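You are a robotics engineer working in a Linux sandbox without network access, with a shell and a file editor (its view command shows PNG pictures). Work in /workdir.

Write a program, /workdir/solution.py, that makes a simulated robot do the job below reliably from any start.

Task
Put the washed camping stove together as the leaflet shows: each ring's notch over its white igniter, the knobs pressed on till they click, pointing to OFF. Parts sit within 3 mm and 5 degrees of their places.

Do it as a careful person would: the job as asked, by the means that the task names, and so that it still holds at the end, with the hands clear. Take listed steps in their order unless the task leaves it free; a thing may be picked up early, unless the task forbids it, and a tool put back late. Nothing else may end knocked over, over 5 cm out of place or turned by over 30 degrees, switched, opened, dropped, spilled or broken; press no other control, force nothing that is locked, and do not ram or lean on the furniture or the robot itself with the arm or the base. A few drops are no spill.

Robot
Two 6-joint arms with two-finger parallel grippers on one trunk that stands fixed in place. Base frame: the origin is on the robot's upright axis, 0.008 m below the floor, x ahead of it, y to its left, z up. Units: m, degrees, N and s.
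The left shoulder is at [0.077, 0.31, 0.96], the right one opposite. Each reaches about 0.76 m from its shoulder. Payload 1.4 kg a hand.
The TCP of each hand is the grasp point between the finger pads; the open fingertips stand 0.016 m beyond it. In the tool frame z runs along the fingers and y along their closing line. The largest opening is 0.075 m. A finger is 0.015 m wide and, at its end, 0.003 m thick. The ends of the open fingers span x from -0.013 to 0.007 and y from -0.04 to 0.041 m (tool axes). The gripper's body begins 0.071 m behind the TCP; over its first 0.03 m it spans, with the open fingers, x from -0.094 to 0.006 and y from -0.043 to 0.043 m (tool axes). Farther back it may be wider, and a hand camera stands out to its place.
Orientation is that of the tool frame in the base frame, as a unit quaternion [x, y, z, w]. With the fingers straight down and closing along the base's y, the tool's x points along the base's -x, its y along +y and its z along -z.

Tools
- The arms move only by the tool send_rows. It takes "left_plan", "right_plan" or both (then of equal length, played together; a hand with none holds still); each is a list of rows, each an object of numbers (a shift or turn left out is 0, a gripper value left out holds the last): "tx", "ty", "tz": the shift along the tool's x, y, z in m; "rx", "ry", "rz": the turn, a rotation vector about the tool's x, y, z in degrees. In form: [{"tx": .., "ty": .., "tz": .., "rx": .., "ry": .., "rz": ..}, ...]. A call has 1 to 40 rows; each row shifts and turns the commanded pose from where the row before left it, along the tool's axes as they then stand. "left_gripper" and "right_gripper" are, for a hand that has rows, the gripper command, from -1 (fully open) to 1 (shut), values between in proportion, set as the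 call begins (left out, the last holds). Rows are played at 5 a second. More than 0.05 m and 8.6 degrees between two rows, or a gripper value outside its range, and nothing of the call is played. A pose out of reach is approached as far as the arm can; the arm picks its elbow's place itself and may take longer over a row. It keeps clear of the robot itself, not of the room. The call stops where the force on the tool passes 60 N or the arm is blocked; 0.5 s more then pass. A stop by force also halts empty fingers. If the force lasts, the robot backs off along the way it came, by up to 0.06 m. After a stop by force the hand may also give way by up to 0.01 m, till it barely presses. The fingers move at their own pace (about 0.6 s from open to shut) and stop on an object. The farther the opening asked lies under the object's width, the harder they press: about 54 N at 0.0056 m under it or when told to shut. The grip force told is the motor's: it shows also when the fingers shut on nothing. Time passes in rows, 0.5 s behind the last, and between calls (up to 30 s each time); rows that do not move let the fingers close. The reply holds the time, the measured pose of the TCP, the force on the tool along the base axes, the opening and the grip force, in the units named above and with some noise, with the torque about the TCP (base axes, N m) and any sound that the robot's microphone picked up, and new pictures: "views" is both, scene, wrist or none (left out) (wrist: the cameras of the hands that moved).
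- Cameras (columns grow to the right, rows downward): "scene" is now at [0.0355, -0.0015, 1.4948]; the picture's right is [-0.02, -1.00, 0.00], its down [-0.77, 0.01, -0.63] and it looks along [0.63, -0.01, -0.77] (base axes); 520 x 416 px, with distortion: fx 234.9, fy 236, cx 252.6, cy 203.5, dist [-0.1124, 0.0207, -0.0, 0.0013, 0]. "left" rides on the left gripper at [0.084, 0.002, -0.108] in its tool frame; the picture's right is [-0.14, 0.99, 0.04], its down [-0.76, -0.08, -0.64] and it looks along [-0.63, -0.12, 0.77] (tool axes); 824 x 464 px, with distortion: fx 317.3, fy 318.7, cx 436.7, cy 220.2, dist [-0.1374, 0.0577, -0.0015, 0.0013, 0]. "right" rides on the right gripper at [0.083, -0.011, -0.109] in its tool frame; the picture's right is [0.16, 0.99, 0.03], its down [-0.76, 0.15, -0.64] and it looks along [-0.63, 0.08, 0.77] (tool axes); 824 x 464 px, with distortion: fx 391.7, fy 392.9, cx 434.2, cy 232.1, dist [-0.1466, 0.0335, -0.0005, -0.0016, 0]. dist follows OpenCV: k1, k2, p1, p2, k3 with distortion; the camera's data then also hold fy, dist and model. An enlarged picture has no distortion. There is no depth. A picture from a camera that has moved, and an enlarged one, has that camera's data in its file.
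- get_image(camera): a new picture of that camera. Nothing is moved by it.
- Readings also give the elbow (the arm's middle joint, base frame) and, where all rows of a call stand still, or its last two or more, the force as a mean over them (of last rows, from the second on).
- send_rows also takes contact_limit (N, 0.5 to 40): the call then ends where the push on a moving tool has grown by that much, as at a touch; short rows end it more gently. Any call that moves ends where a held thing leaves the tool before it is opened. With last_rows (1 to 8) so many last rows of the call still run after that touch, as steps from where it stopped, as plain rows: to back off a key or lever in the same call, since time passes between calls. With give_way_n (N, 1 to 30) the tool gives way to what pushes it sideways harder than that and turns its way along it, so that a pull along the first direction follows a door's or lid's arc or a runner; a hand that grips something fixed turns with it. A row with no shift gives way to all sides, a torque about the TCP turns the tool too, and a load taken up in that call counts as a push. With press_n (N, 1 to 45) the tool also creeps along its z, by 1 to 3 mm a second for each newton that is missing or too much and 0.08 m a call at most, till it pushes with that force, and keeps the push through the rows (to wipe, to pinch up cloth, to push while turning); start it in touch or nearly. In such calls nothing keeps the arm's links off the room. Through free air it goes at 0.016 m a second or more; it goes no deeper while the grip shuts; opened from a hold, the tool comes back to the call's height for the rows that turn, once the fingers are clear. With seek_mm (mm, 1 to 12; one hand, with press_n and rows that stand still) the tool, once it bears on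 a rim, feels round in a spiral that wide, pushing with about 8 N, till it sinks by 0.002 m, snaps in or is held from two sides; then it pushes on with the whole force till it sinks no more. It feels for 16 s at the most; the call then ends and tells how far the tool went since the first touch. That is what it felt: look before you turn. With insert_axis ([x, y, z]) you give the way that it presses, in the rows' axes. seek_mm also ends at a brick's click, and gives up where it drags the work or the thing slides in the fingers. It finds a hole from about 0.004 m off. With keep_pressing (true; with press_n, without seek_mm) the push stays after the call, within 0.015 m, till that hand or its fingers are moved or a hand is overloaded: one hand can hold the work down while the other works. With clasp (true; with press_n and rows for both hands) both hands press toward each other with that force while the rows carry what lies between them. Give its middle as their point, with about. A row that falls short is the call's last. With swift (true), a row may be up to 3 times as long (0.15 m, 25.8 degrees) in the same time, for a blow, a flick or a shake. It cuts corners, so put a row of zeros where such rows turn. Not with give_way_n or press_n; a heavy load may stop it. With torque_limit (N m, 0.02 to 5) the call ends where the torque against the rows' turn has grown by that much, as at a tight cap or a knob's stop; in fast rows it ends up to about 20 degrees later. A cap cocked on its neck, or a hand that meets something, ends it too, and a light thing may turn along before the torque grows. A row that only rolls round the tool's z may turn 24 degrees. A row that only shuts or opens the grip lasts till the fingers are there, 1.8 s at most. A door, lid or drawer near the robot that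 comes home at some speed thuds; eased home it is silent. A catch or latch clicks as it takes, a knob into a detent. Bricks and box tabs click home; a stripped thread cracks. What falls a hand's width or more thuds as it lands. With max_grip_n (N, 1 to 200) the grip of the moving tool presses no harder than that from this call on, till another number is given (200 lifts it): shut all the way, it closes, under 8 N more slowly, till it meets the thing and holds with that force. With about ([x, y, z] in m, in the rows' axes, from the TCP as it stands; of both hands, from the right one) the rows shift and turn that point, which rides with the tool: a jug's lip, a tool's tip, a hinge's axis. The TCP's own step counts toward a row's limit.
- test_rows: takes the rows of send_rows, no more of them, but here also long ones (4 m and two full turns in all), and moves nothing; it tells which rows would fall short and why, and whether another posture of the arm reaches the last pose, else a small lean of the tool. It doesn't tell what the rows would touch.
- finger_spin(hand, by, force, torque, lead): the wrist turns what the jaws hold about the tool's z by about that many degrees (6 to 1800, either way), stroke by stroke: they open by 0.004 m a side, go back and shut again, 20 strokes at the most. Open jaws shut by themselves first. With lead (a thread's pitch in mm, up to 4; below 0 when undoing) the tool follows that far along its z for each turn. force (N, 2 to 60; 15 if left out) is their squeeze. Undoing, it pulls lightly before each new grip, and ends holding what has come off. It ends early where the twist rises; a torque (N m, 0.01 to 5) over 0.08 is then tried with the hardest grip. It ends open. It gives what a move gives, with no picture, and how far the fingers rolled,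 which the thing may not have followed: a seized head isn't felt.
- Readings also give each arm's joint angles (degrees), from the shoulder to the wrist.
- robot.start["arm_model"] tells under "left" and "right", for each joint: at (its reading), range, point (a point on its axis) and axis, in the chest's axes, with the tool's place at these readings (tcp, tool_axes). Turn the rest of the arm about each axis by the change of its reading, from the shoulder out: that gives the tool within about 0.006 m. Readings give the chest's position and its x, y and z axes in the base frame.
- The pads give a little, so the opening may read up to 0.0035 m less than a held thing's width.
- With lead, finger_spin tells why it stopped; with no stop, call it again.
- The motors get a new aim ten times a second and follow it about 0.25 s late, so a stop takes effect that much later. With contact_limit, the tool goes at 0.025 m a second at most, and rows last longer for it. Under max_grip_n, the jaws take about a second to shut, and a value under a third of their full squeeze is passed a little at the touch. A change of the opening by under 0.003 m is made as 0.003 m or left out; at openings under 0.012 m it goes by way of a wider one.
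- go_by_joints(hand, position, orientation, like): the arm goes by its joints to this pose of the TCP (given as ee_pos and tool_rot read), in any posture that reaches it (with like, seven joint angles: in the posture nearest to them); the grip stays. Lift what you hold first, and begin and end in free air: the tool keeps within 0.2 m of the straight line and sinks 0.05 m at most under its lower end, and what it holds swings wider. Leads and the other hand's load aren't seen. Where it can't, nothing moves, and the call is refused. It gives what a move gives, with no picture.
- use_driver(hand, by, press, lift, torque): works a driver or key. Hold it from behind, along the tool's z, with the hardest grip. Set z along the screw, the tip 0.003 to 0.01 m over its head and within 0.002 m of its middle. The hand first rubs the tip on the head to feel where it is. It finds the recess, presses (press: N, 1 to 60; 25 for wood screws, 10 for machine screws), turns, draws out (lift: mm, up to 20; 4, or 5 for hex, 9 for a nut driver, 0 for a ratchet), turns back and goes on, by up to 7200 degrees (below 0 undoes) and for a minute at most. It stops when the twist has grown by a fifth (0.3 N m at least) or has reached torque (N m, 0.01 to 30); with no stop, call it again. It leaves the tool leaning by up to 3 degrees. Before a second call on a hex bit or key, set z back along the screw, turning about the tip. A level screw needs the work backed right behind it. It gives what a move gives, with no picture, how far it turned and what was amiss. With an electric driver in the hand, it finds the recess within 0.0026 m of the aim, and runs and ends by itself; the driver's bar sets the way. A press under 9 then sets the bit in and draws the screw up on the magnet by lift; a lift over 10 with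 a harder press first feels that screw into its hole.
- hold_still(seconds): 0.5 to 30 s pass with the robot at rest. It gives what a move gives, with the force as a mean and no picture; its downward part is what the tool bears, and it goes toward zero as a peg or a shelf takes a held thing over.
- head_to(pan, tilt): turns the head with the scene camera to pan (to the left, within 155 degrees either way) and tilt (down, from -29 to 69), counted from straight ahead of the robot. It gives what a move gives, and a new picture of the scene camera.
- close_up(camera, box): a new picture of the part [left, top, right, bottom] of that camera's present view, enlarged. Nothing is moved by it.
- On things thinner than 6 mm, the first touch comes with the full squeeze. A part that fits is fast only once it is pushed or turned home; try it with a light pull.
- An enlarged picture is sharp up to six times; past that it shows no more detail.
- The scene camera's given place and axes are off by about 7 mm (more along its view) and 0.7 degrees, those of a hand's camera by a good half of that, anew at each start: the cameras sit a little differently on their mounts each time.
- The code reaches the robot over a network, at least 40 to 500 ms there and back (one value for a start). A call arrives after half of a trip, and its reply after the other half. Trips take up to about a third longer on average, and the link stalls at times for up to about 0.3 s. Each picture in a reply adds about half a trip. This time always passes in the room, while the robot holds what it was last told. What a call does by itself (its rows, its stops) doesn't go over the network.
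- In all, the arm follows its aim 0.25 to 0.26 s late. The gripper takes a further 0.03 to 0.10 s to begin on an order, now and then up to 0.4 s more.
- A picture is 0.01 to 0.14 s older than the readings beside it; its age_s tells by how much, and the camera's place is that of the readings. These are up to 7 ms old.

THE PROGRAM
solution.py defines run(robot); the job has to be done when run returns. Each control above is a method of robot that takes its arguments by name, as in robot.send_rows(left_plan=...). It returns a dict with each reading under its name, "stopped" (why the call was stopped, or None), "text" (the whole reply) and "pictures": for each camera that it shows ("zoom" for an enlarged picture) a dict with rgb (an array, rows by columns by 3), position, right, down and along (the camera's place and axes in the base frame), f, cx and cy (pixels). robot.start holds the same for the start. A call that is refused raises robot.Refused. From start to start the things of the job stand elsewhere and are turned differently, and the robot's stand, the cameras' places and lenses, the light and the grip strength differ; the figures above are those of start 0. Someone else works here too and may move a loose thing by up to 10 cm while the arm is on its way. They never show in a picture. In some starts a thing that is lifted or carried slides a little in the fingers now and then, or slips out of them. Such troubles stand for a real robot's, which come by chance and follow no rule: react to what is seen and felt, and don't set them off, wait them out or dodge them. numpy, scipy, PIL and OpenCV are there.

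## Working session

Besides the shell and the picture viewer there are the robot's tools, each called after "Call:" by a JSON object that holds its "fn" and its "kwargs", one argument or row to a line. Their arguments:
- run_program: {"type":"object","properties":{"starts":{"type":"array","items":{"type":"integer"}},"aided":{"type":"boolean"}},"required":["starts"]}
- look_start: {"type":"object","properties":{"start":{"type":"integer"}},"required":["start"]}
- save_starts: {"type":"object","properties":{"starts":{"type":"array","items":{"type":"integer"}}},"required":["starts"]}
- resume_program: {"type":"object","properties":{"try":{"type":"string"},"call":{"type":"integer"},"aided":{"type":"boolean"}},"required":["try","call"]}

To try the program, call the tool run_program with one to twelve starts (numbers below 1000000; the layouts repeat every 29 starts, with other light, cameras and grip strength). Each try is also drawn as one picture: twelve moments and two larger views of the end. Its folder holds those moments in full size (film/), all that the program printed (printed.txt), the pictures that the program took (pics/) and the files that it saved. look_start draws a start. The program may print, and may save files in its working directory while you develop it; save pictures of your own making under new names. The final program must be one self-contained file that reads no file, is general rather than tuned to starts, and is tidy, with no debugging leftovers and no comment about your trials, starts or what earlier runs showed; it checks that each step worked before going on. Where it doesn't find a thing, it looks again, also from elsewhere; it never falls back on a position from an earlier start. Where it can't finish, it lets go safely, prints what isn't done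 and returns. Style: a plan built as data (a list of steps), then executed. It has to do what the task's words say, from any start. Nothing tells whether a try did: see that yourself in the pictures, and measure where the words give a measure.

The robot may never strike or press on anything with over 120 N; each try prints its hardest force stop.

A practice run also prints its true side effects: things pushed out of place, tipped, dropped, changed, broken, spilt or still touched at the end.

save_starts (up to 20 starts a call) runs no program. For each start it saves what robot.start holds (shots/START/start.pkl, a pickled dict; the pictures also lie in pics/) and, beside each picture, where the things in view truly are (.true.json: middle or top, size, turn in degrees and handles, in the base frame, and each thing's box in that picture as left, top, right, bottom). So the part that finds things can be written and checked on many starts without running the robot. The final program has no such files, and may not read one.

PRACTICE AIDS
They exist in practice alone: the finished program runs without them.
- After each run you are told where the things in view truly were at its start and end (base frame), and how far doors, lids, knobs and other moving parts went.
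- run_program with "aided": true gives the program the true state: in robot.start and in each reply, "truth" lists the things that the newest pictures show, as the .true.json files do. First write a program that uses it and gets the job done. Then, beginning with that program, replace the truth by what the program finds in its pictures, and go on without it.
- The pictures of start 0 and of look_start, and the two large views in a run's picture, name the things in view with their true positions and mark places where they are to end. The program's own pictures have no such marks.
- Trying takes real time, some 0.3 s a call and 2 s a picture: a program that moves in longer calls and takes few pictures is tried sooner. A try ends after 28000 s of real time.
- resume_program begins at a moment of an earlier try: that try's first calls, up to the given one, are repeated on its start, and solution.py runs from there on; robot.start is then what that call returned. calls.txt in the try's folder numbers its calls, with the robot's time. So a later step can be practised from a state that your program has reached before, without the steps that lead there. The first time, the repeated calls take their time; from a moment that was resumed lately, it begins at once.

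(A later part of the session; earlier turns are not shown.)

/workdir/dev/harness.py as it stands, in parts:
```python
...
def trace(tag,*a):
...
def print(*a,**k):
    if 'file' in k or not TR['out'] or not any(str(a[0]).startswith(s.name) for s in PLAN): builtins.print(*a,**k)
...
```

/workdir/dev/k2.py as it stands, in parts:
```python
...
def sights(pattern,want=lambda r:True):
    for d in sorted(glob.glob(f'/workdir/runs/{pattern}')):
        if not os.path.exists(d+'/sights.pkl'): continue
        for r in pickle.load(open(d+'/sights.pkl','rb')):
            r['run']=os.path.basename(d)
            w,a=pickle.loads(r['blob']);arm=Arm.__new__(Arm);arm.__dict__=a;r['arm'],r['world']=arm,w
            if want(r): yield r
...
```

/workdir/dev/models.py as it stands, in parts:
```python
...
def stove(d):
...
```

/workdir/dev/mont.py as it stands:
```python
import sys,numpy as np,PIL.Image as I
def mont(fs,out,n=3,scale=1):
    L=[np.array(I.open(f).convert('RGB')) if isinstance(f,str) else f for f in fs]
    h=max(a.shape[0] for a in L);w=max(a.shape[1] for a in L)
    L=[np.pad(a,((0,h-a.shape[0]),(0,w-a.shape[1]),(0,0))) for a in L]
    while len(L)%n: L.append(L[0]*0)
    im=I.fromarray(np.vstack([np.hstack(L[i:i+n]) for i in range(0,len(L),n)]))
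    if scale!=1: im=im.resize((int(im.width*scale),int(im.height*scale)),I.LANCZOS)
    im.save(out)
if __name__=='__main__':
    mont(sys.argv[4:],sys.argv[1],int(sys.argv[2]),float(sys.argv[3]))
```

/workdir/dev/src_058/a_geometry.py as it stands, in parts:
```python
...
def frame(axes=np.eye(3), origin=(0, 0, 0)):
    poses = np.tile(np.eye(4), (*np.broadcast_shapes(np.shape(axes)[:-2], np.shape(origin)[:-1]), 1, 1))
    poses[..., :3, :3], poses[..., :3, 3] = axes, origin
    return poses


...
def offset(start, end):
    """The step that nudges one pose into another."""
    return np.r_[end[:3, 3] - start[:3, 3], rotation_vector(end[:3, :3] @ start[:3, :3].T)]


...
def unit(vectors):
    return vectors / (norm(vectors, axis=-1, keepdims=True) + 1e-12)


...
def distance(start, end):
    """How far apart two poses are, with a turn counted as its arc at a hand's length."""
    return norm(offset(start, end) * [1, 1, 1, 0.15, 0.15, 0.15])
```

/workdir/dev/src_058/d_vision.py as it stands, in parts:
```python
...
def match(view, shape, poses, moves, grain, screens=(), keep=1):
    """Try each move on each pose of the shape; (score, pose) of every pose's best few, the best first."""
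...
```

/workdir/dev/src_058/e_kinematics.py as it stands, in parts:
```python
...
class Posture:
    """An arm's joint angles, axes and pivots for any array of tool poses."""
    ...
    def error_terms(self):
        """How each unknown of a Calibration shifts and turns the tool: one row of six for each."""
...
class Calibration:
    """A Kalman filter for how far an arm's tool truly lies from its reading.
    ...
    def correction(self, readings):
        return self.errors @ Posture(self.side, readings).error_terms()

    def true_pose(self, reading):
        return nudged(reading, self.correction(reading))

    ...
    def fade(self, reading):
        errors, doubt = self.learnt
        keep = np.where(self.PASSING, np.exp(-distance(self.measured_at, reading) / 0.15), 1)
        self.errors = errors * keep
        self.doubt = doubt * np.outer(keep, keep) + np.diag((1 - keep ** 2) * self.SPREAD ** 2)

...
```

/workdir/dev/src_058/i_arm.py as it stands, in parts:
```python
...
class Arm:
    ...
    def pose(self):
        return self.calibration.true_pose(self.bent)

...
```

```bash
cd /workdir && cat > dev/q6.py <<'E'
import re,glob,numpy as np
R=[];B=[]
for d in sorted(glob.glob('/workdir/runs/05[1248]_*')):
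    first=False
    for l in open(d+'/trace.txt'):
        if m:=re.match(r'\d+ leg .* (left|right) lean (-?\d+)',l): first=True;lean=int(m[2])
        m=re.match(r'(\d+) spot (.*) \[sh (\S+) q (\S+) n (\d+)\] moved \((.*)\) truth-est \[(.*)\]',l)
        if m and first:
            first=False
            if float(m[4])>.55:
                o=np.array(m[6].split(),float);t=np.array(m[7].split(),float);R.append((np.linalg.norm(o[:2]),abs(o[2]),np.linalg.norm(t[:2]),abs(t[2])))
                if R[-1][2]>8 or R[-1][3]>5: print(d[-12:],l[:130].strip())
R=np.array(R);print(len(R));print(np.percentile(R,[50,90,99,100],axis=0).round(1))
E
python dev/q6.py; grep -n "^def examine" -A22 src/h_survey.py | head -70
```

```text
/051_start32 104 spot medium ring [sh 1.00 q 0.95 n 139] moved (0.1 0.5 0.5 -0.0 -0.1 0.0) truth-est [-19.    8.8  -1.2] yaw -4.5 tilt 0/0.1
/051_start32 154 spot large ring [sh 1.00 q 0.96 n 152] moved (0.6 0.1 0.7 -0.0 -0.2 0.0) truth-est [-41.4   4.9  -1.4] yaw -4.5 tilt 0/0.1
/051_start32 209 spot small ring [sh 0.99 q 0.94 n 115] moved (-0.1 -0.5 -0.4 -0.1 -0.1 0.1) truth-est [-50.5  -3.7  -0.3] yaw -4.0 tilt 0/0.1
/051_start32 244 spot small ring [sh 0.98 q 0.94 n 107] moved (0.1 -1.6 0.3 0.1 0.0 0.0) truth-est [-20.9  11.8  -1.3] yaw -3.7 tilt 0/0.1
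/051_start32 300 spot medium cap [sh 1.00 q 0.89 n 69] moved (-0.7 0.1 1.6 0.1 -0.4 0.0) truth-est [-15.5  12.1  -1.7] yaw 0.0 tilt 0/0.1
/051_start32 355 spot large cap [sh 0.97 q 0.90 n 61] moved (0.2 -0.1 0.8 -0.0 -0.7 -0.0) truth-est [-33.8   8.3  -0.8] yaw 0.0 tilt 0/0.2
/051_start32 418 spot small cap [sh 1.00 q 0.92 n 59] moved (0.2 -0.0 1.1 0.1 -0.5 -0.0) truth-est [-28.    7.4  -1.2] yaw 0.0 tilt 0/0.2
/051_start32 472 spot support [sh 0.90 q 0.83 n 168] moved (-1.2 0.1 1.3 0.0 -0.0 0.0) truth-est [ 9.1 11.4 -1.1] yaw -4.4 tilt 0/0.2
/051_start32 511 spot support [sh 0.95 q 0.91 n 168] moved (-2.2 -1.5 2.7 -0.1 0.0 -0.0) truth-est [13.2 -2.  -1.9] yaw -3.8 tilt 0/0.2
/051_start32 556 spot support [sh 0.92 q 0.85 n 123] moved (-1.5 0.4 1.8 -0.0 0.1 0.0) truth-est [-37.6  -9.   -1.5] yaw -3.8 tilt 0/0.2
/051_start32 578 spot support [sh 0.89 q 0.81 n 156] moved (0.9 -0.5 -1.4 0.0 0.0 -0.1) truth-est [-36.9  -9.   -1.4] yaw -4.3 tilt 0/0.2
/051_start32 617 spot support [sh 0.93 q 0.89 n 164] moved (-0.9 -0.1 1.1 0.0 0.1 0.0) truth-est [-38.8  -8.5  -1.3] yaw -4.1 tilt 0/0.1
/051_start32 659 spot support [sh 0.94 q 0.89 n 171] moved (-1.0 -0.8 0.8 -0.0 0.1 -0.1) truth-est [-38.7  -7.4  -0.9] yaw -4.4 tilt 0/0.1
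/051_start32 703 spot knob [sh 0.97 q 0.89 n 85] moved (-1.1 0.5 1.8 -0.0 -0.1 0.4) truth-est [-7.4 12.4 -2.1] yaw -3.7 tilt 0/0.1
/051_start32 757 spot knob [sh 0.99 q 0.90 n 89] moved (-1.7 -0.5 2.1 0.1 -0.2 0.2) truth-est [-25.1  11.6  -2.5] yaw -3.6 tilt 0/0.2
/051_start32 841 spot knob [sh 0.99 q 0.92 n 90] moved (-0.7 -0.6 1.1 -0.2 -0.5 -0.1) truth-est [-46.1  -1.2  -1.4] yaw -3.9 tilt 0/0.3
/051_start32 874 spot knob [sh 0.97 q 0.85 n 88] moved (-0.1 0.0 0.1 -0.1 -0.0 0.1) truth-est [-26.2  10.7  -2. ] yaw -3.6 tilt 0/0.3
/051_start34 518 spot support [sh 0.93 q 0.89 n 170] moved (3.7 0.6 4.0 -0.0 -0.3 0.1) truth-est [-4.4  0.5 -5.4] yaw 0.0 tilt 0/0.5
/052_start50 114 spot small ring [sh 1.00 q 0.94 n 120] moved (0.5 -0.7 0.7 -0.1 -0.2 0.0) truth-est [-44.8  21.7  -0.2] yaw -1.8 tilt 0/0.2
/052_start50 145 spot small ring [sh 0.99 q 0.91 n 106] moved (0.9 -0.7 0.1 0.1 -0.1 0.0) truth-est [-40.7  18.9  -0.5] yaw -1.3 tilt 0/0.1
/052_start50 202 spot large ring [sh 0.99 q 0.92 n 151] moved (-0.3 -0.0 1.1 0.1 -0.2 0.1) truth-est [-29.   19.2  -0.5] yaw -1.2 tilt 0/0.1
/052_start50 233 spot large ring [sh 1.00 q 0.94 n 153] moved (-0.0 -0.0 -0.2 0.0 -0.0 -0.0) truth-est [-36.7  18.4  -0.2] yaw -1.4 tilt 0/0.1
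/052_start50 287 spot medium ring [sh 0.99 q 0.94 n 128] moved (-0.9 0.3 1.4 -0.1 -0.1 0.0) truth-est [-42.   18.9  -0.9] yaw -1.6 tilt 0/0.1
/052_start50 318 spot medium ring [sh 1.00 q 0.91 n 132] moved (0.5 -0.7 -0.2 -0.0 -0.0 -0.1) truth-est [-37.3  18.1  -0.1] yaw -1.6 tilt 0/0.1
/052_start50 371 spot small cap [sh 1.00 q 0.86 n 70] moved (0.7 -0.2 0.6 -0.0 -0.2 -0.0) truth-est [-42.   21.6  -0.6] yaw 0.0 tilt 0/0.1
/052_start50 423 spot large cap [sh 0.99 q 0.87 n 68] moved (-0.3 -0.3 1.3 -0.1 -0.4 -0.0) truth-est [-37.6  20.2  -1.3] yaw 0.0 tilt 0/0.0
/052_start50 479 spot medium cap [sh 0.99 q 0.89 n 68] moved (-0.1 -0.9 1.0 0.1 -0.4 0.0) truth-est [-33.1  20.1  -1. ] yaw 0.0 tilt 0/0.1
/052_start50 505 spot medium cap [sh 0.86 q 0.77 n 59] moved (0.8 -1.2 1.1 0.0 -0.3 0.0) truth-est [-34.2  21.2  -1.2] yaw 0.0 tilt 0/0.2
/052_start50 521 spot medium cap [sh 1.00 q 0.91 n 69] moved (-0.0 0.7 0.9 -0.0 -0.2 0.0) truth-est [-31.6  18.9  -1.1] yaw 0.0 tilt 0/0.1
/052_start50 566 spot support [sh 0.95 q 0.89 n 175] moved (-0.7 -0.7 1.1 -0.1 -0.0 -0.0) truth-est [-25.8  17.1  -0.9] yaw -1.5 tilt 0/0.2
/052_start50 607 spot support [sh 0.96 q 0.92 n 167] moved (0.2 1.2 1.2 0.2 -0.0 0.1) truth-est [-47.9  14.3  -1.3] yaw -1.1 tilt 0/0.2
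/052_start50 649 spot support [sh 0.97 q 0.91 n 166] moved (-1.6 -1.1 2.2 -0.1 -0.1 -0.1) truth-est [-27.5  12.7  -2. ] yaw -1.3 tilt 0/0.2
/052_start50 677 spot support [sh 0.96 q 0.91 n 164] moved (-1.2 -0.4 2.0 -0.0 -0.0 -0.1) truth-est [-27.5  12.   -1.8] yaw -1.7 tilt 0/0.2
/052_start50 708 spot support [sh 0.96 q 0.90 n 161] moved (-0.8 -0.1 1.9 -0.0 -0.0 -0.0) truth-est [-27.   12.8  -1.7] yaw -1.8 tilt 0/0.2
/052_start50 793 spot knob [sh 0.95 q 0.80 n 71] moved (-0.4 0.1 1.0 -0.1 -0.4 0.4) truth-est [-37.8  20.4  -0.4] yaw -1.1 tilt 0/0.2
/052_start50 824 spot knob [sh 1.00 q 0.87 n 90] moved (-3.4 4.8 -0.2 -0.2 0.3 0.1) truth-est [-30.1  19.8  -0.3] yaw -1.9 tilt 0/0.3
/052_start50 876 spot knob [sh 1.00 q 0.88 n 91] moved (-0.5 0.3 0.8 0.0 -0.6 0.3) truth-est [-34.   19.3  -0.1] yaw -1.4 tilt 0/0.6
/052_start50 908 spot knob [sh 0.92 q 0.85 n 83] moved (-0.8 1.5 0.3 0.2 0.1 -0.1) truth-est [-29.7  20.1  -0.4] yaw -1.3 tilt 0/0.4
/052_start50 967 spot knob [sh 1.00 q 0.94 n 91] moved (-0.2 2.1 1.1 -0.1 -0.4 0.5) truth-est [-44.7  13.6  -0.5] yaw -1.1 tilt 0/0.4
/052_start50 998 spot knob [sh 0.94 q 0.87 n 81] moved (2.5 -2.6 0.3 -0.2 -0.1 -0.5) truth-est [-44.   21.3  -0.8] yaw -0.7 tilt 0/0.2
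/052_start60 821 spot knob [sh 1.00 q 0.92 n 90] moved (-1.3 1.3 1.3 0.3 -0.2 0.4) truth-est [-8.4 -1.6 -1.2] yaw -0.3 tilt 0/0.5
/052_start65 676 spot knob [sh 0.98 q 0.87 n 87] moved (0.3 0.3 0.9 0.1 -0.2 0.8) truth-est [-9.8 -1.3 -0.1] yaw -0.2 tilt 0/0.2
/052_start65 732 spot knob [sh 1.00 q 0.95 n 87] moved (-0.9 -0.2 2.1 0.3 -0.1 -0.3) truth-est [-10.9  -2.2  -1.3] yaw -0.7 tilt 0/0.3
/052_start65 761 spot knob [sh 0.96 q 0.88 n 85] moved (0.9 -0.7 -0.1 -0.2 -0.0 -0.2) truth-est [-10.7  -0.9  -1. ] yaw -0.7 tilt 0/0.1
/052_start79 115 spot small ring [sh 1.00 q 0.94 n 86] moved (-0.8 -1.5 1.1 -0.1 -0.2 0.1) truth-est [-18.3 -21.5  -0.8] yaw 2.3 tilt 0/0.2
/052_start79 197 spot large ring [sh 0.99 q 0.94 n 147] moved (-0.3 0.5 1.2 0.1 -0.1 -0.0) truth-est [-49.3 -21.2  -0.8] yaw 2.7 tilt 0/0.0
/052_start79 228 spot large ring [sh 0.99 q 0.94 n 151] moved (-0.2 -0.0 0.0 -0.0 0.0 -0.0) truth-est [-39.9 -19.1  -0.3] yaw 2.4 tilt 0/0.1
/052_start79 280 spot medium ring [sh 0.99 q 0.92 n 136] moved (-0.9 0.0 1.2 -0.2 -0.1 0.0) truth-est [-22.  -18.5  -0.8] yaw 2.6 tilt 0/0.2
/052_start79 311 spot medium ring [sh 1.00 q 0.95 n 130] moved (0.6 -0.6 -0.1 0.0 -0.1 0.0) truth-est [-33.1 -19.4  -0.3] yaw 3.1 tilt 0/0.1
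/052_start79 364 spot large cap [sh 0.96 q 0.87 n 53] moved (-0.2 0.5 1.3 -0.1 -0.6 0.0) truth-est [-35.6 -23.2  -1.3] yaw 0.0 tilt 0/0.2
/052_start79 412 spot small cap [sh 1.00 q 0.96 n 34] moved (0.1 0.9 0.6 -0.0 -0.2 -0.0) truth-est [-27.9 -22.5  -0.8] yaw 0.0 tilt 0/0.1
/052_start79 466 spot medium cap [sh 0.97 q 0.86 n 67] moved (0.2 -0.8 1.0 -0.0 -0.5 0.0) truth-est [-44.4 -21.4  -1.1] yaw 0.0 tilt 0/0.2
/052_start79 521 spot support [sh 0.95 q 0.90 n 173] moved (-1.1 -0.1 1.9 -0.1 0.1 -0.0) truth-est [-57.6 -16.4  -1.4] yaw 2.7 tilt 0/0.1
/052_start79 564 spot support [sh 0.94 q 0.89 n 133] moved (-1.8 0.4 0.8 0.2 0.1 0.0) truth-est [-12.8 -11.   -0.7] yaw 3.2 tilt 0/0.1
/052_start79 609 spot support [sh 0.97 q 0.93 n 167] moved (-1.5 -0.7 2.5 -0.1 0.1 -0.1) truth-est [-53.4  -4.7  -2.6] yaw 3.0 tilt 0/0.2
/052_start79 654 spot knob [sh 0.99 q 0.88 n 69] moved (-0.8 1.3 1.2 0.1 -0.1 0.2) truth-est [-31.5 -22.4  -0.8] yaw 3.5 tilt 0/0.2
/052_start79 685 spot knob [sh 0.93 q 0.86 n 84] moved (1.0 -0.2 0.2 0.1 -0.2 0.3) truth-est [-22.6 -22.8  -0.8] yaw 3.2 tilt 0/0.2
/052_start79 742 spot knob [sh 0.98 q 0.88 n 88] moved (-0.5 0.4 0.9 0.2 -0.5 0.3) truth-est [-40.4 -22.   -0.4] yaw 2.7 tilt 0/0.5
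/052_start79 773 spot knob [sh 0.97 q 0.87 n 85] moved (-0.4 -2.4 0.1 -0.3 0.1 -0.3) truth-est [-52.7 -18.3  -1.4] yaw 2.8 tilt 0/0.1
/052_start79 828 spot knob [sh 0.98 q 0.92 n 88] moved (-1.4 0.9 0.4 0.0 -0.5 0.8) truth-est [-20.  -13.3   0.1] yaw 3.2 tilt 0/0.5
/052_start79 860 spot knob [sh 0.95 q 0.87 n 83] moved (1.2 -2.0 -0.3 -0.3 -0.1 -0.2) truth-est [-22.3 -20.7  -0.7] yaw 3.5 tilt 0/0.2
/054_start72 181 spot small ring [sh 0.90 q 0.82 n 89] moved (1.2 0.0 -0.9 -0.1 -0.7 -2.8) truth-est [-1.1  3.2  5.3] yaw 158.9 tilt 180/178.4
058_start119 101 spot medium ring [sh 1.00 q 0.92 n 139] moved (0.2 0.6 0.5 -0.0 -0.1 0.1) truth-est [-29.2  16.   -1.3] yaw -5.5 tilt 0/0.1
058_start119 151 spot large ring [sh 1.00 q 0.93 n 157] moved (-0.0 -0.0 1.0 -0.0 -0.2 0.0) truth-est [-59.1   9.6  -1.7] yaw -6.1 tilt 0/0.1
058_start119 198 spot small ring [sh 0.99 q 0.91 n 112] moved (-0.5 -2.2 1.4 -0.4 -0.2 -0.0) truth-est [-72.1  -1.6  -2.1] yaw -5.6 tilt 0/0.3
058_start119 233 spot small ring [sh 0.99 q 0.93 n 112] moved (0.1 -1.2 0.2 0.2 0.1 0.0) truth-est [-32.6  17.7  -1.5] yaw -6.1 tilt 0/0.1
058_start119 286 spot medium cap [sh 0.97 q 0.78 n 68] moved (-0.7 -0.3 1.4 0.1 -0.3 0.0) truth-est [-23.6  20.4  -1.6] yaw 0.0 tilt 0/0.1
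058_start119 335 spot large cap [sh 0.92 q 0.84 n 46] moved (0.2 0.3 0.8 -0.0 -0.7 -0.0) truth-est [-48.8  14.   -0.9] yaw 0.0 tilt 0/0.3
058_start119 381 spot small cap [sh 0.96 q 0.87 n 48] moved (0.8 -0.6 0.7 0.1 -0.4 0.0) truth-est [-41.1  14.5  -1. ] yaw 0.0 tilt 0/0.2
058_start119 444 spot large cap [sh 0.93 q 0.83 n 50] moved (0.2 -0.1 0.7 -0.0 -0.6 -0.0) truth-est [-48.7  14.6  -1. ] yaw 0.0 tilt 0/0.3
058_start119 499 spot support [sh 0.88 q 0.81 n 138] moved (-1.0 -0.7 1.2 0.0 -0.1 -0.0) truth-est [10.  20.7 -1.1] yaw -6.0 tilt 0/0.3
058_start119 555 spot support [sh 0.96 q 0.92 n 148] moved (-2.2 -0.8 1.8 -0.1 -0.1 -0.0) truth-est [16.6  0.5 -1.3] yaw -5.5 tilt 0/0.2
058_start119 600 spot support [sh 0.90 q 0.84 n 155] moved (-0.9 0.9 1.3 0.1 -0.1 -0.1) truth-est [-54.4 -10.7  -1.4] yaw -5.5 tilt 0/0.4
058_start119 622 spot support [sh 0.95 q 0.86 n 163] moved (-0.6 1.1 1.4 0.1 0.0 -0.0) truth-est [-51.2  -9.9  -1.5] yaw -5.7 tilt 0/0.2
058_start119 663 spot support [sh 0.90 q 0.84 n 165] moved (0.4 0.4 -0.4 0.1 -0.0 -0.0) truth-est [-55.8  -8.3  -1.2] yaw -5.4 tilt 0/0.3
058_start119 725 spot knob [sh 0.97 q 0.86 n 85] moved (-1.0 -1.3 1.2 -0.1 -0.0 0.5) truth-est [-12.5  22.2  -1.8] yaw -5.2 tilt 0/0.1
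058_start119 772 spot knob [sh 0.98 q 0.87 n 85] moved (-1.3 -0.8 1.5 0.1 -0.0 -0.5) truth-est [-37.9  19.2  -2.1] yaw -5.1 tilt 0/0.1
058_start119 826 spot knob [sh 0.97 q 0.87 n 88] moved (0.3 -0.3 0.8 -0.2 -0.7 0.5) truth-est [-66.6  -0.   -1.3] yaw -5.5 tilt 0/0.6
058_start119 858 spot knob [sh 0.97 q 0.83 n 88] moved (0.0 -1.5 0.4 -0.3 0.1 0.0) truth-est [-41.6  16.7  -1.7] yaw -5.6 tilt 0/0.3
058_start137 111 spot small ring [sh 0.99 q 0.95 n 118] moved (1.1 -0.4 0.4 -0.0 -0.1 0.1) truth-est [-43.4  18.1  -0.1] yaw -1.5 tilt 0/0.2
058_start137 167 spot large ring [sh 1.00 q 0.94 n 158] moved (-0.0 0.1 0.8 0.1 -0.2 0.1) truth-est [-31.7  17.   -0.4] yaw -0.7 tilt 0/0.1
058_start137 188 spot medium ring [sh 1.00 q 0.95 n 135] moved (-0.8 0.3 1.3 -0.1 -0.1 0.1) truth-est [-40.5  16.3  -0.9] yaw -1.2 tilt 0/0.1
058_start137 221 spot medium ring [sh 1.00 q 0.95 n 132] moved (0.5 -0.7 -0.2 0.0 -0.0 -0.1) truth-est [-37.7  17.   -0.1] yaw -0.7 tilt 0/0.1
058_start137 267 spot large ring [sh 1.00 q 0.94 n 158] moved (0.5 0.6 0.2 0.1 -0.2 0.1) truth-est [-31.9  16.8  -0.4] yaw -0.7 tilt 0/0.1
058_start137 299 spot large ring [sh 0.99 q 0.94 n 150] moved (-0.1 -0.5 0.0 0.0 0.0 -0.0) truth-est [-31.8  16.6  -0.5] yaw -1.2 tilt 0/0.1
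058_start137 330 spot large ring [sh 1.00 q 0.95 n 153] moved (-0.1 0.3 -0.2 -0.0 0.0 0.0) truth-est [-37.1  15.9  -0.2] yaw -0.7 tilt 0/0.1
058_start137 385 spot small cap [sh 0.99 q 0.86 n 68] moved (0.5 -0.9 1.0 -0.2 -0.4 -0.0) truth-est [-40.6  19.1  -1.2] yaw 0.0 tilt 0/0.2
058_start137 438 spot large cap [sh 0.97 q 0.84 n 67] moved (-0.3 0.0 1.3 -0.0 -0.4 0.0) truth-est [-37.6  17.7  -1.4] yaw 0.0 tilt 0/0.0
058_start137 491 spot medium cap [sh 0.97 q 0.86 n 67] moved (0.2 -0.8 1.1 -0.0 -0.5 0.0) truth-est [-35.   17.7  -1.2] yaw 0.0 tilt 0/0.2
058_start137 543 spot support [sh 0.95 q 0.89 n 176] moved (-0.6 -0.8 1.4 -0.2 -0.1 -0.1) truth-est [-29.6  16.   -1.2] yaw -1.0 tilt 0/0.3
058_start137 596 spot support [sh 0.96 q 0.92 n 149] moved (-1.1 1.5 1.5 0.2 0.1 0.1) truth-est [-43.9  12.7  -1.4] yaw -0.6 tilt 0/0.1
058_start137 646 spot support [sh 0.96 q 0.92 n 155] moved (-2.1 -1.0 2.4 -0.1 0.0 -0.1) truth-est [-30.   13.   -2.3] yaw -0.8 tilt 0/0.2
058_start137 696 spot knob [sh 0.98 q 0.90 n 88] moved (-1.4 0.6 1.1 0.2 -0.3 0.6) truth-est [-37.7  17.1  -0.7] yaw -0.7 tilt 0/0.4
058_start137 727 spot knob [sh 0.97 q 0.85 n 88] moved (-0.3 -0.8 0.1 -0.1 0.2 0.1) truth-est [-36.3  17.9  -0.8] yaw -1.1 tilt 0/0.3
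058_start137 783 spot knob [sh 0.95 q 0.81 n 86] moved (-0.4 -0.0 1.5 0.1 -0.7 0.0) truth-est [-35.   16.8  -1. ] yaw -1.0 tilt 0/0.7
058_start137 820 spot knob [sh 0.98 q 0.88 n 87] moved (0.5 -1.8 -0.5 -0.2 0.0 -0.3) truth-est [-31.2  17.9  -0.6] yaw -0.3 tilt 0/0.3
058_start137 872 spot knob [sh 1.00 q 0.92 n 91] moved (-0.7 1.6 1.5 -0.0 -0.3 0.3) truth-est [-42.3  12.6  -1. ] yaw -0.7 tilt 0/0.3
058_start137 909 spot knob [sh 0.99 q 0.88 n 88] moved (1.6 -2.2 -0.2 -0.2 -0.1 -0.4) truth-est [-41.9  17.3  -1.3] yaw -0.4 tilt 0/0.2
058_start148 145 spot medium ring [sh 0.99 q 0.92 n 138] moved (0.3 0.4 0.5 -0.0 -0.1 0.0) truth-est [-28.7  15.8  -1.2] yaw -6.6 tilt 0/0.0
058_start148 195 spot large ring [sh 0.99 q 0.92 n 156] moved (0.1 -0.1 1.0 -0.0 -0.1 -0.0) truth-est [-61.    8.6  -1.7] yaw -6.6 tilt 0/0.1
058_start148 243 spot small ring [sh 0.99 q 0.95 n 115] moved (0.6 -0.5 1.4 -0.3 -0.1 0.1) truth-est [-75.9  -5.7  -2.1] yaw -6.1 tilt 0/0.2
058_start148 276 spot small ring [sh 1.00 q 0.94 n 113] moved (-0.7 -1.6 0.5 0.1 0.1 0.1) truth-est [-32.3  18.   -1.5] yaw -6.7 tilt 0/0.1
058_start148 331 spot medium cap [sh 1.00 q 0.88 n 70] moved (-0.4 -0.3 1.5 0.1 -0.3 0.0) truth-est [-23.1  20.3  -1.6] yaw 0.0 tilt 0/0.1
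058_start148 376 spot large cap [sh 0.97 q 0.87 n 66] moved (0.4 0.2 0.7 -0.1 -0.5 -0.0) truth-est [-49.8  13.7  -0.8] yaw 0.0 tilt 0/0.2
058_start148 418 spot small cap [sh 1.00 q 0.90 n 49] moved (0.7 -0.7 0.7 0.2 -0.4 -0.0) truth-est [-41.7  15.   -0.8] yaw 0.0 tilt 0/0.2
058_start148 483 spot large cap [sh 0.96 q 0.85 n 65] moved (0.8 -0.3 0.5 -0.1 -0.5 0.0) truth-est [-50.3  14.3  -0.7] yaw 0.0 tilt 0/0.3
058_start148 523 spot large cap [sh 0.94 q 0.84 n 64] moved (1.1 0.0 0.3 -0.0 -0.4 -0.0) truth-est [-51.   13.4  -0.6] yaw 0.0 tilt 0/0.2
058_start148 571 spot support [sh 0.90 q 0.84 n 164] moved (-0.7 0.0 0.7 0.0 -0.1 0.0) truth-est [13.6 20.3 -0.8] yaw -6.5 tilt 0/0.2
058_start148 616 spot support [sh 0.96 q 0.90 n 157] moved (-1.6 -1.4 1.4 -0.1 -0.0 -0.0) truth-est [20.3 -0.2 -1.2] yaw -5.9 tilt 0/0.2
058_start148 659 spot support [sh 0.90 q 0.85 n 158] moved (-0.7 1.0 1.2 0.1 -0.0 0.1) truth-est [-55.3 -13.4  -1.3] yaw -5.8 tilt 0/0.3
058_start148 681 spot support [sh 0.88 q 0.82 n 152] moved (-2.2 1.7 1.3 0.1 0.1 0.1) truth-est [-53.6 -15.2  -1.4] yaw -6.5 tilt 0/0.1
058_start148 717 spot support [sh 0.93 q 0.89 n 163] moved (-1.0 0.8 1.6 0.1 0.0 0.1) truth-est [-56.3 -12.3  -1.7] yaw -6.2 tilt 0/0.1
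058_start148 777 spot knob [sh 0.98 q 0.87 n 86] moved (-0.8 -0.1 1.3 0.1 -0.2 -0.3) truth-est [-10.7  21.6  -1.8] yaw -5.5 tilt 0/0.1
058_start148 828 spot knob [sh 0.97 q 0.84 n 86] moved (-2.1 -0.1 1.6 0.1 0.1 0.1) truth-est [-36.2  18.4  -2.1] yaw -5.4 tilt 0/0.3
058_start148 884 spot knob [sh 1.00 q 0.93 n 90] moved (-0.5 -0.3 1.2 -0.1 -0.2 -0.5) truth-est [-66.2  -0.4  -1.6] yaw -5.7 tilt 0/0.2
058_start148 919 spot knob [sh 0.93 q 0.81 n 85] moved (0.2 -0.5 0.1 -0.2 0.1 0.1) truth-est [-43.6  16.3  -1.7] yaw -5.6 tilt 0/0.4
711
[[ 1.1  1.   1.8  1. ]
 [ 2.2  1.9 36.   1.8]
 [ 3.7  3.3 57.6  4. ]
 [ 8.6  5.4 76.1  5.4]]
204:def examine(world, view, part, guess, reach, yaws=NEAR_YAWS, rise=0.0, tilt=0.0, screens=()):
205-    """The best fit of a part that may be off a guess by some reach, rise and tilt, and turned by any of the yaws."""
206-    shape, screens = world.shape(part), [*screens, *world.screens(part)]
207-    if replace(part, pose=guess).is_tumbled:
208-        best = contour_fit_near(world, view, part, guess, reach, screens)
209-        if best.quality < CONVINCING:
210-            body = world.body(replace(part, pose=guess))
211-            best = best_of([best, fallen_fit(world, view, part, np.r_[body.mean(0)[:2], body[:, 2].min()], screens)[1]])
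212-        return replace(best, pose=either_side_up(world, view, part, best.pose, screens))
213-    step = max(reach / 6, 1.3 * view.pixel_size(guess[:3, 3]))
214-    spread = [5 * MM] * 2 + [rise + 0.3 * MM] + [tilt + 0.2 * DEG] * 2 + [1e-5 if part.kind == "cap" else 10 * DEG]
215-
216-    def fit_from(pose):
217-        return fit([view], shape, pose, spread, FINE[part.kind == "ring":], screens, about=pose)
218-
219-    tilts = frame(rotation(grid(tilt, 2 * step / (part.radius * world.mm), np.eye(3)[:2])))
220-    poses = (spun(guess, yaws[part.kind])[:, None] @ tilts).reshape(-1, 4, 4)
221-    moves = (shifts(reach, step)[:, None] @ shifts(rise, step, [UP])).reshape(-1, 4, 4)
222-    best = best_of(fit_from(pose) for _, pose in match(view, shape, poses, moves, step / 2.6, screens, keep=2)[:5])
223-    if part.kind == "ring" and best.quality > 0.4:
224-        bearing = notch_bearing(view, part, best.pose, world.mm, screens)
225-        if abs(bearing) > 7:
226-            turned = best_of(map(fit_from, spun(best.pose, [bearing - 2, bearing + 2])))
--
232:def examine_held(world, view, part, fingers, lead):
233-    """The fit of a part in the fingers; one that has slid or swivelled there must be better by some lead."""
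234-    shape = world.shape(part).untoned() if part.is_tumbled else world.shape(part)
235-    screens = [fingers, *world.screens(part)]
236-    pads = fingers[1] @ frame(origin=PADS)
237-
238-    def fit_from(pose):
239-        return fit([view], shape, pose, [1 * MM, 0.5 * MM, 1 * MM, 1 * DEG, 3 * DEG, 1 * DEG], FINE, screens, pads)
240-
241-    unmoved = fit_from(part.pose)
242-    if unmoved.quality + lead > 0.95:
243-        return unmoved
244-    swivels = pads @ frame(rotation(grid(40 * DEG, 2 * DEG, np.eye(3)[1:2]))) @ inv(pads) @ part.pose
245-    matches = match(view, shape, swivels, shifts(12 * MM, 1.5 * MM, pads[:3, [0, 2]].T), 0.6 * MM, screens)
246-    nearby = sorted(matches, key=lambda pair: 2.5 * distance(part.pose, pair[1]) - pair[0])
247-    fits = [fit_from(pose) for _, pose in nearby[:6] + matches[:3]]
248-    better = [result for result in fits if result.quality > unmoved.quality + lead and result.count > unmoved.count]
249-    return max(better, key=lambda result: result.quality - 2.5 * distance(part.pose, result.pose), default=unmoved)
250-
251-
252-def turn_under_cap(world, view, ring, fingers):
253-    """How far a ring is turned on its burner, as told by the slots that peep out under the cap; 0 if none do."""
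254-    slimmer = frame(np.diag([0.9, 0.9, 1]), 1 * MM * UP)
```

```bash
cd /workdir/dev && cat > k3.py <<'E'
# sequences of measured tool poses for filter tests
from k2 import *
S={}
for r in sights('05[28]*',lambda r:r['result'] or r['calibrated']):
    S.setdefault(r['run'],[]).append(r)
out={}
for run,L in S.items():
    w0=next(r['world'] for r in L if r['calibrated'])
    for r in L:
        res,arm,w=r['result'],r['arm'],r['world']
        if not res: continue
        if r['calibrated']: seen=w.stove@inv(res.pose)@arm.pose
        else:
            cam=inv(res.pose)@arm.pose@arm.mount;seen=w0.stove@frame(cam[:3,:3],cam[:3,3]*w0.scale/w.scale)@inv(arm.mount)
        out.setdefault((run,arm.side),[]).append((r['n'],r['calibrated'],arm.bent,seen,2*res.doubt,res.quality,res.count,str(arm.load)))
pickle.dump(out,open('seqs.pkl','wb'))
E
python k3.py; cat > k4.py <<'E'
from lib import *
Q=pickle.load(open('seqs.pkl','rb'))
class C(Calibration):
    last=0;passing=1;thr=20;mode=0
    def learn(self, reading, seen, noise):
        terms = Posture(self.side, reading).error_terms()
        miss = offset(reading, seen) - self.correction(reading)
        surprise = miss @ inv(terms.T @ self.doubt @ terms + noise) @ miss
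        k=max(surprise - self.thr, 0) / 10
        if self.mode: self.doubt=self.doubt*(1+k*self.last)+np.diag(self.PASSING*self.SPREAD**2)*k*self.passing
        else: self.doubt = self.doubt + np.diag(np.where(self.PASSING,self.passing,self.last) * self.SPREAD ** 2) * k
        scatter = terms.T @ self.doubt @ terms + noise
        gain = self.doubt @ terms @ inv(scatter)
        self.errors = self.errors + gain @ miss
        self.doubt = self.doubt - gain @ scatter @ gain.T
        self.measured_at, self.learnt = reading, (self.errors, self.doubt)
        return surprise
def test(show=False,**k):
    E=[];K=type('K',(C,),k)
    for (run,side),L in Q.items():
        c=K(side);e=[]
        for n,cal,bent,seen,noise,q,cnt,load in L:
            if q<.66: continue
            far=distance(c.measured_at,bent)>.06;c.fade(bent);m=offset(c.true_pose(bent),seen)
            if cal and far and cnt>80: E.append(norm(m[:3])*1e3);e.append(E[-1])
            s=c.learn(bent,seen,noise)
        if show and e and max(e)>4: print(run,side,np.round(e,0).astype(int),'\n   ',(c.errors/c.SPREAD)[9:].round(1))
    E=np.array(E);print({a:b for a,b in k.items() if a!='SPREAD'},len(E),'mean %.2f'%E.mean(),np.percentile(E,[50,90,99,100]).round(1),(E>4).sum())
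if __name__=='__main__':
    test(True)
    for l in(1e-4,1e-3,1e-2,.1): test(last=l)
    for l in(.3,1,3): test(last=l,mode=1);test(last=l,mode=1,passing=0)
    for f in(1.5,2,3): print(f);test(SPREAD=Calibration.SPREAD*np.where(Calibration.PASSING,1,f))
E
python k4.py
```

```text
052_start60 1 [ 1  2  1  2  0  1  1  1  0 11  0  1  0] 
    [ 0.1  0.4  1.2  0.9 -0.9 -2.9  0.   0.8  0.5  0.6  1.8 -0.   0.6  0.4 -0.5  0.3 -1.1  0.4 -0.6  0.2 -0.5  0.6 -0.8 -0.3]
052_start65 -1 [1 1 1 1 0 1 6 4 1] 
    [ 0.1  0.9 -0.3 -1.  -0.1 -0.1  0.   0.8  0.3  0.3  1.1 -0.  -1.2  0.5  1.1 -0.  -1.   0.3 -0.5  0.  -0.2 -0.6 -0.5 -0. ]
058_start142 1 [ 3  2  2 12 12  1  3  9  3  1  7  2  2  1  3  6] 
    [ 0.2 -0.8 -2.9  3.6 -0.8 -0.1  0.   1.   1.2  0.2  1.1  0.   2.9  0.5 -1.  -0.4 -0.6  0.5  2.5  0.7 -0.7 -0.3 -0.7 -0.2]
058_start142 -1 [3 1 2 6 3] 
    [-0.2 -0.9  0.3 -1.6  0.8  0.6  0.   1.4  0.4  0.3  0.6  0.  -0.4  0.  -0.1  0.2 -0.8 -0.5  1.   0.6  0.1  0.9 -1.4 -0.1]
{} 442 mean 1.06 [ 0.8  1.8  6.6 11.9] 8
{'last': 0.0001} 442 mean 1.07 [ 0.8  1.9  6.1 11.9] 10
{'last': 0.001} 442 mean 1.11 [ 0.8  1.9  7.1 11.9] 14
{'last': 0.01} 442 mean 1.12 [ 0.8  1.9  7.4 11.9] 13
{'last': 0.1} 442 mean 1.13 [ 0.8  1.9  7.7 11.9] 13
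{'last': 0.3, 'mode': 1} 442 mean 1.09 [ 0.8  1.9  8.7 11.9] 10
{'last': 0.3, 'mode': 1, 'passing': 0} 442 mean 1.10 [ 0.8  1.9  8.2 11.9] 10
{'last': 1, 'mode': 1} 442 mean 1.11 [ 0.8  1.9  8.6 12.2] 11
{'last': 1, 'mode': 1, 'passing': 0} 442 mean 1.12 [ 0.8  1.9  8.4 12.2] 11
{'last': 3, 'mode': 1} 442 mean 1.14 [ 0.8  1.9  8.8 13.9] 12
{'last': 3, 'mode': 1, 'passing': 0} 442 mean 1.14 [ 0.8  1.9  9.  14.2] 12
1.5
{} 442 mean 1.06 [ 0.8  1.8  6.6 11.8] 8
2
{} 442 mean 1.05 [ 0.8  1.7  6.5 11.7] 8
3
{} 442 mean 1.06 [ 0.8  1.7  6.5 11.4] 9
```

```bash
cd /workdir/dev && cat > k5.py <<'E'
from k4 import *
for key in [('058_start142',1)]:
    L=Q[key];side=key[1];c=C(side)
    for n,cal,bent,seen,noise,q,cnt,load in L[:24]:
        c.fade(bent);m=offset(c.true_pose(bent),seen);s=c.learn(bent,seen,noise)
        print(n,bent[:3,3],(Posture(side,bent).angles/DEG).round().astype(int),'raw',fmt(offset(bent,seen)),'inn',fmt(m),round(s))
E
python k5.py
```

```text
12 [0.49 0.1  0.97] [-25  39  56  65   0   0] raw (1.2 19.0 -10.6 1.4 7.2 0.3) inn (1.2 19.0 -10.6 1.4 7.2 0.3) 12
14 [0.44 0.48 0.93] [ 33  19  96  44 -31  65] raw (12.0 -10.8 -15.4 -6.0 5.0 0.2) inn (11.9 -7.8 -5.0 -1.9 -0.6 0.1) 15
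16 [0.42 0.3  0.95] [ -2  -7 126  19   3   0] raw (9.1 5.0 -23.7 -1.8 6.8 -0.4) inn (3.3 -0.9 0.5 0.1 -0.3 0.0) 6
18 [0.52 0.32 0.97] [  3  30  69  63 -15  56] raw (1.7 5.2 -12.6 -2.6 7.0 0.4) inn (-0.2 2.0 0.6 -0.1 0.1 0.1) 7
20 [0.51 0.28 0.91] [-10  24  96  35  33 -58] raw (8.9 8.9 -17.4 -1.0 7.1 -0.0) inn (1.4 -0.9 0.4 -0.0 0.1 -0.1) 4
22 [0.45 0.1  0.94] [-28  11 109  18   4  -2] raw (12.9 18.9 -22.2 1.8 6.7 -0.4) inn (4.1 1.1 0.1 0.1 -0.1 0.0) 18
53 [0.42 0.01 0.8 ] [-40  41  91  28  -5  25] raw (15.3 25.6 -11.1 3.0 6.3 0.2) inn (3.0 -0.6 1.4 -0.3 -0.2 -0.1) 9
56 [0.42 0.01 0.8 ] [-40  41  92  27  -5  25] raw (15.1 25.3 -11.2 3.0 6.2 0.2) inn (0.5 -0.3 -0.3 -0.1 -0.1 -0.1) 2
67 [0.42 0.01 0.8 ] [-40  41  92  26  -5  26] raw (15.3 25.2 -11.8 3.0 6.3 0.2) inn (0.7 -0.2 -0.8 -0.2 0.0 -0.0) 10
70 [0.45 0.01 0.8 ] [-37  46  81  39  16 -65] raw (14.1 23.2 -10.2 2.7 6.7 0.3) inn (2.2 0.1 -0.1 -0.1 0.0 -0.1) 6
80 [0.45 0.02 0.8 ] [-37  47  81  39  16 -65] raw (13.5 23.8 -9.9 2.7 6.6 0.3) inn (0.4 1.4 -0.3 0.0 -0.1 -0.1) 6
83 [0.45 0.03 0.81] [-31  34 105   8 -21  40] raw (13.5 20.7 -16.4 2.0 6.8 -0.1) inn (-0.5 0.6 1.8 -0.2 -0.1 0.0) 4
86 [0.45 0.03 0.8 ] [-31  36 105   7 -22  40] raw (14.5 19.9 -16.6 2.0 6.7 -0.0) inn (0.3 -0.1 0.2 -0.1 -0.0 0.1) 1
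95 [0.45 0.03 0.8 ] [-31  36 105   7 -21  40] raw (14.3 19.7 -17.0 1.9 6.8 0.0) inn (-0.2 -0.3 -0.2 -0.1 0.1 0.2) 4
98 [0.63 0.37 0.87] [  4  46  73  20  11 -12] raw (0.1 2.8 -24.4 -2.5 7.3 -0.5) inn (-11.3 -0.4 -3.6 0.1 0.7 -0.1) 157
107 [0.64 0.37 0.85] [  5  50  70  20  11 -12] raw (-1.4 2.9 -24.2 -2.6 7.3 -0.4) inn (-3.2 0.3 -0.6 0.0 0.1 0.1) 51
112 [0.64 0.37 0.86] [  5  50  69  20  11 -12] raw (-1.6 3.8 -24.1 -2.5 7.2 -0.4) inn (-0.8 0.6 0.1 0.1 -0.1 0.0) 13
121 [0.64 0.37 0.84] [  5  50  73  15  11 -12] raw (-0.8 3.7 -24.6 -2.6 7.3 -0.3) inn (-1.5 0.1 -0.2 -0.0 0.1 0.1) 13
127 [0.63 0.37 0.86] [  5  47  72  21  11 -12] raw (-0.5 3.7 -23.9 -2.6 7.2 -0.4) inn (-1.1 0.0 -0.4 0.0 0.1 -0.0) 5
242 [0.66 0.05 0.87] [-23  55  62  10   0   2] raw (4.0 17.6 -28.6 1.6 7.5 -0.7) inn (-10.6 1.6 -4.4 0.3 0.6 -0.0) 149
246 [0.67 0.05 0.86] [-22  59  59  10   0   2] raw (1.7 16.8 -29.4 1.6 7.5 -0.7) inn (-3.8 -0.5 -1.4 0.1 0.1 0.1) 78
249 [0.67 0.05 0.86] [-22  59  58  10   0   2] raw (1.6 16.8 -29.3 1.6 7.5 -0.7) inn (-0.6 0.1 0.1 0.0 -0.0 0.1) 6
265 [0.6  0.08 0.89] [-22  46  67  25   0   2] raw (3.9 17.6 -22.9 1.3 7.3 -0.4) inn (0.9 -0.1 -0.3 -0.0 -0.0 0.0) 3
276 [0.46 0.   0.82] [-33  37  98  12 -21  38] raw (14.4 22.6 -17.0 2.3 6.7 -0.2) inn (2.4 0.9 1.2 -0.2 -0.1 -0.0) 10
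```

```bash
cd /workdir/dev && cat > k6.py <<'E'
from k4 import *
G=dict(pj=(0,6),pp=(6,9),j1=(9,12),j2=(12,15),s1=(15,18),s2=(18,21),bp=(21,24),br=(24,27),tp=(27,30),tr=(30,33))
for g,(a,b) in G.items():
    for f in(.3,3):
        S=Calibration.SPREAD.copy();S[a:b]*=f;print(g,f,end=' ');test(SPREAD=S)
E
python k6.py
```

```text
pj 0.3 {} 442 mean 1.05 [ 0.8  1.8  6.4 11.3] 9
pj 3 {} 442 mean 1.14 [ 0.8  1.9  6.3 11.9] 10
pp 0.3 {} 442 mean 1.07 [ 0.8  1.8  7.5 12.2] 12
pp 3 {} 442 mean 1.15 [ 0.9  2.   5.8 11. ] 12
j1 0.3 {} 442 mean 1.08 [ 0.8  1.8  6.7 12.5] 9
j1 3 {} 442 mean 1.09 [ 0.8  1.9  6.6 11.5] 8
j2 0.3 {} 442 mean 1.11 [ 0.8  2.   6.4 11. ] 13
j2 3 {} 442 mean 1.06 [ 0.8  1.9  6.6 12. ] 8
s1 0.3 {} 442 mean 1.18 [ 0.9  2.1  6.9 11.8] 9
s1 3 {} 442 mean 1.07 [ 0.8  1.8  6.6 12.1] 8
s2 0.3 {} 442 mean 1.08 [ 0.8  1.9  6.6 11.7] 8
s2 3 {} 442 mean 1.06 [ 0.8  1.8  6.6 11.9] 9
bp 0.3 {} 442 mean 1.09 [ 0.8  1.9  6.  11.5] 11
bp 3 {} 442 mean 1.07 [ 0.8  1.8  6.7 12. ] 9
br 0.3 {} 442 mean 1.06 [ 0.8  1.8  6.7 12. ] 8
br 3 {} 442 mean 1.06 [ 0.8  1.9  6.6 11.9] 8
tp 0.3 {} 442 mean 1.08 [ 0.8  1.9  6.7 11.9] 8
tp 3 {} 442 mean 1.06 [ 0.8  1.8  6.6 11.9] 8
tr 0.3 {} 442 mean 1.08 [ 0.8  1.9  6.6 11.8] 8
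tr 3 {} 442 mean 1.06 [ 0.8  1.9  6.6 11.9] 8
```

```bash
cd /workdir/dev && cat > k7.py <<'E'
from k4 import *
def extra(side,bent,seen):
    P=Posture(side,bent);T=P.error_terms();X={}
    for j in range(6): X[f'gain{j}']=T[j]*P.angles[j];X[f'sq{j}']=T[j]*P.angles[j]**2;X[f'sgn{j}']=T[j]*np.sign(T[15+j]@T[j])
    for j in range(1,4): X[f'link{j}']=np.r_[unit(P.pivots[j+1]-P.pivots[j]),0,0,0]
    X['scale']=np.r_[seen[:3,3],0,0,0]
    return T,X
for key in Q:
    L=[l for l in Q[key] if l[5]>.66 and l[7]!='support'];side=key[1];A=[];B=[];Y=[]
    for n,cal,bent,seen,noise,q,cnt,load in L:
        T,X=extra(side,bent,seen);N=noise+T[:9].T@np.diag(C.SPREAD[:9]**2)@T[:9];W=inv(np.linalg.cholesky(N))
        A.append(W@T[9:].T*C.SPREAD[9:]);B.append(W@np.array(list(X.values())).T);Y.append(W@offset(bent,seen))
    A,B,Y=np.vstack(A),np.vstack(B),np.concatenate(Y)
    def solve(cols):
        M=np.c_[A,B[:,cols]];R=np.r_[M,np.c_[np.eye(24),np.zeros((24,len(cols)))]];y=np.r_[Y,np.zeros(24)];x=np.linalg.lstsq(R,y,rcond=None)[0];return ((R@x-y)**2).sum(),x
    base=solve([])[0];res=sorted((solve([i])[0],k,solve([i])[1][-1]) for i,k in enumerate(X))
    if base/len(L)>5: print(key,len(L),round(base),[(k,round(c),round(v,3)) for c,k,v in res[:4]])
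E
python k7.py | sed 's/np.float64//g'
```

```text
('052_start65', -1) 29 344 [('gain5', 335, (-0.002)), ('sgn5', 335, (-0.001)), ('sq5', 336, (0.002)), ('sgn1', 340, (0.019))]
('058_start119', -1) 12 70 [('gain5', 64, (-0.005)), ('sgn3', 67, (0.066)), ('sgn5', 69, (-0.001)), ('sgn1', 69, (0.013))]
('058_start142', 1) 66 1546 [('link1', 848, (-0.012)), ('scale', 969, (-0.022)), ('gain2', 1114, (-0.025)), ('sq2', 1128, (-0.008))]
```

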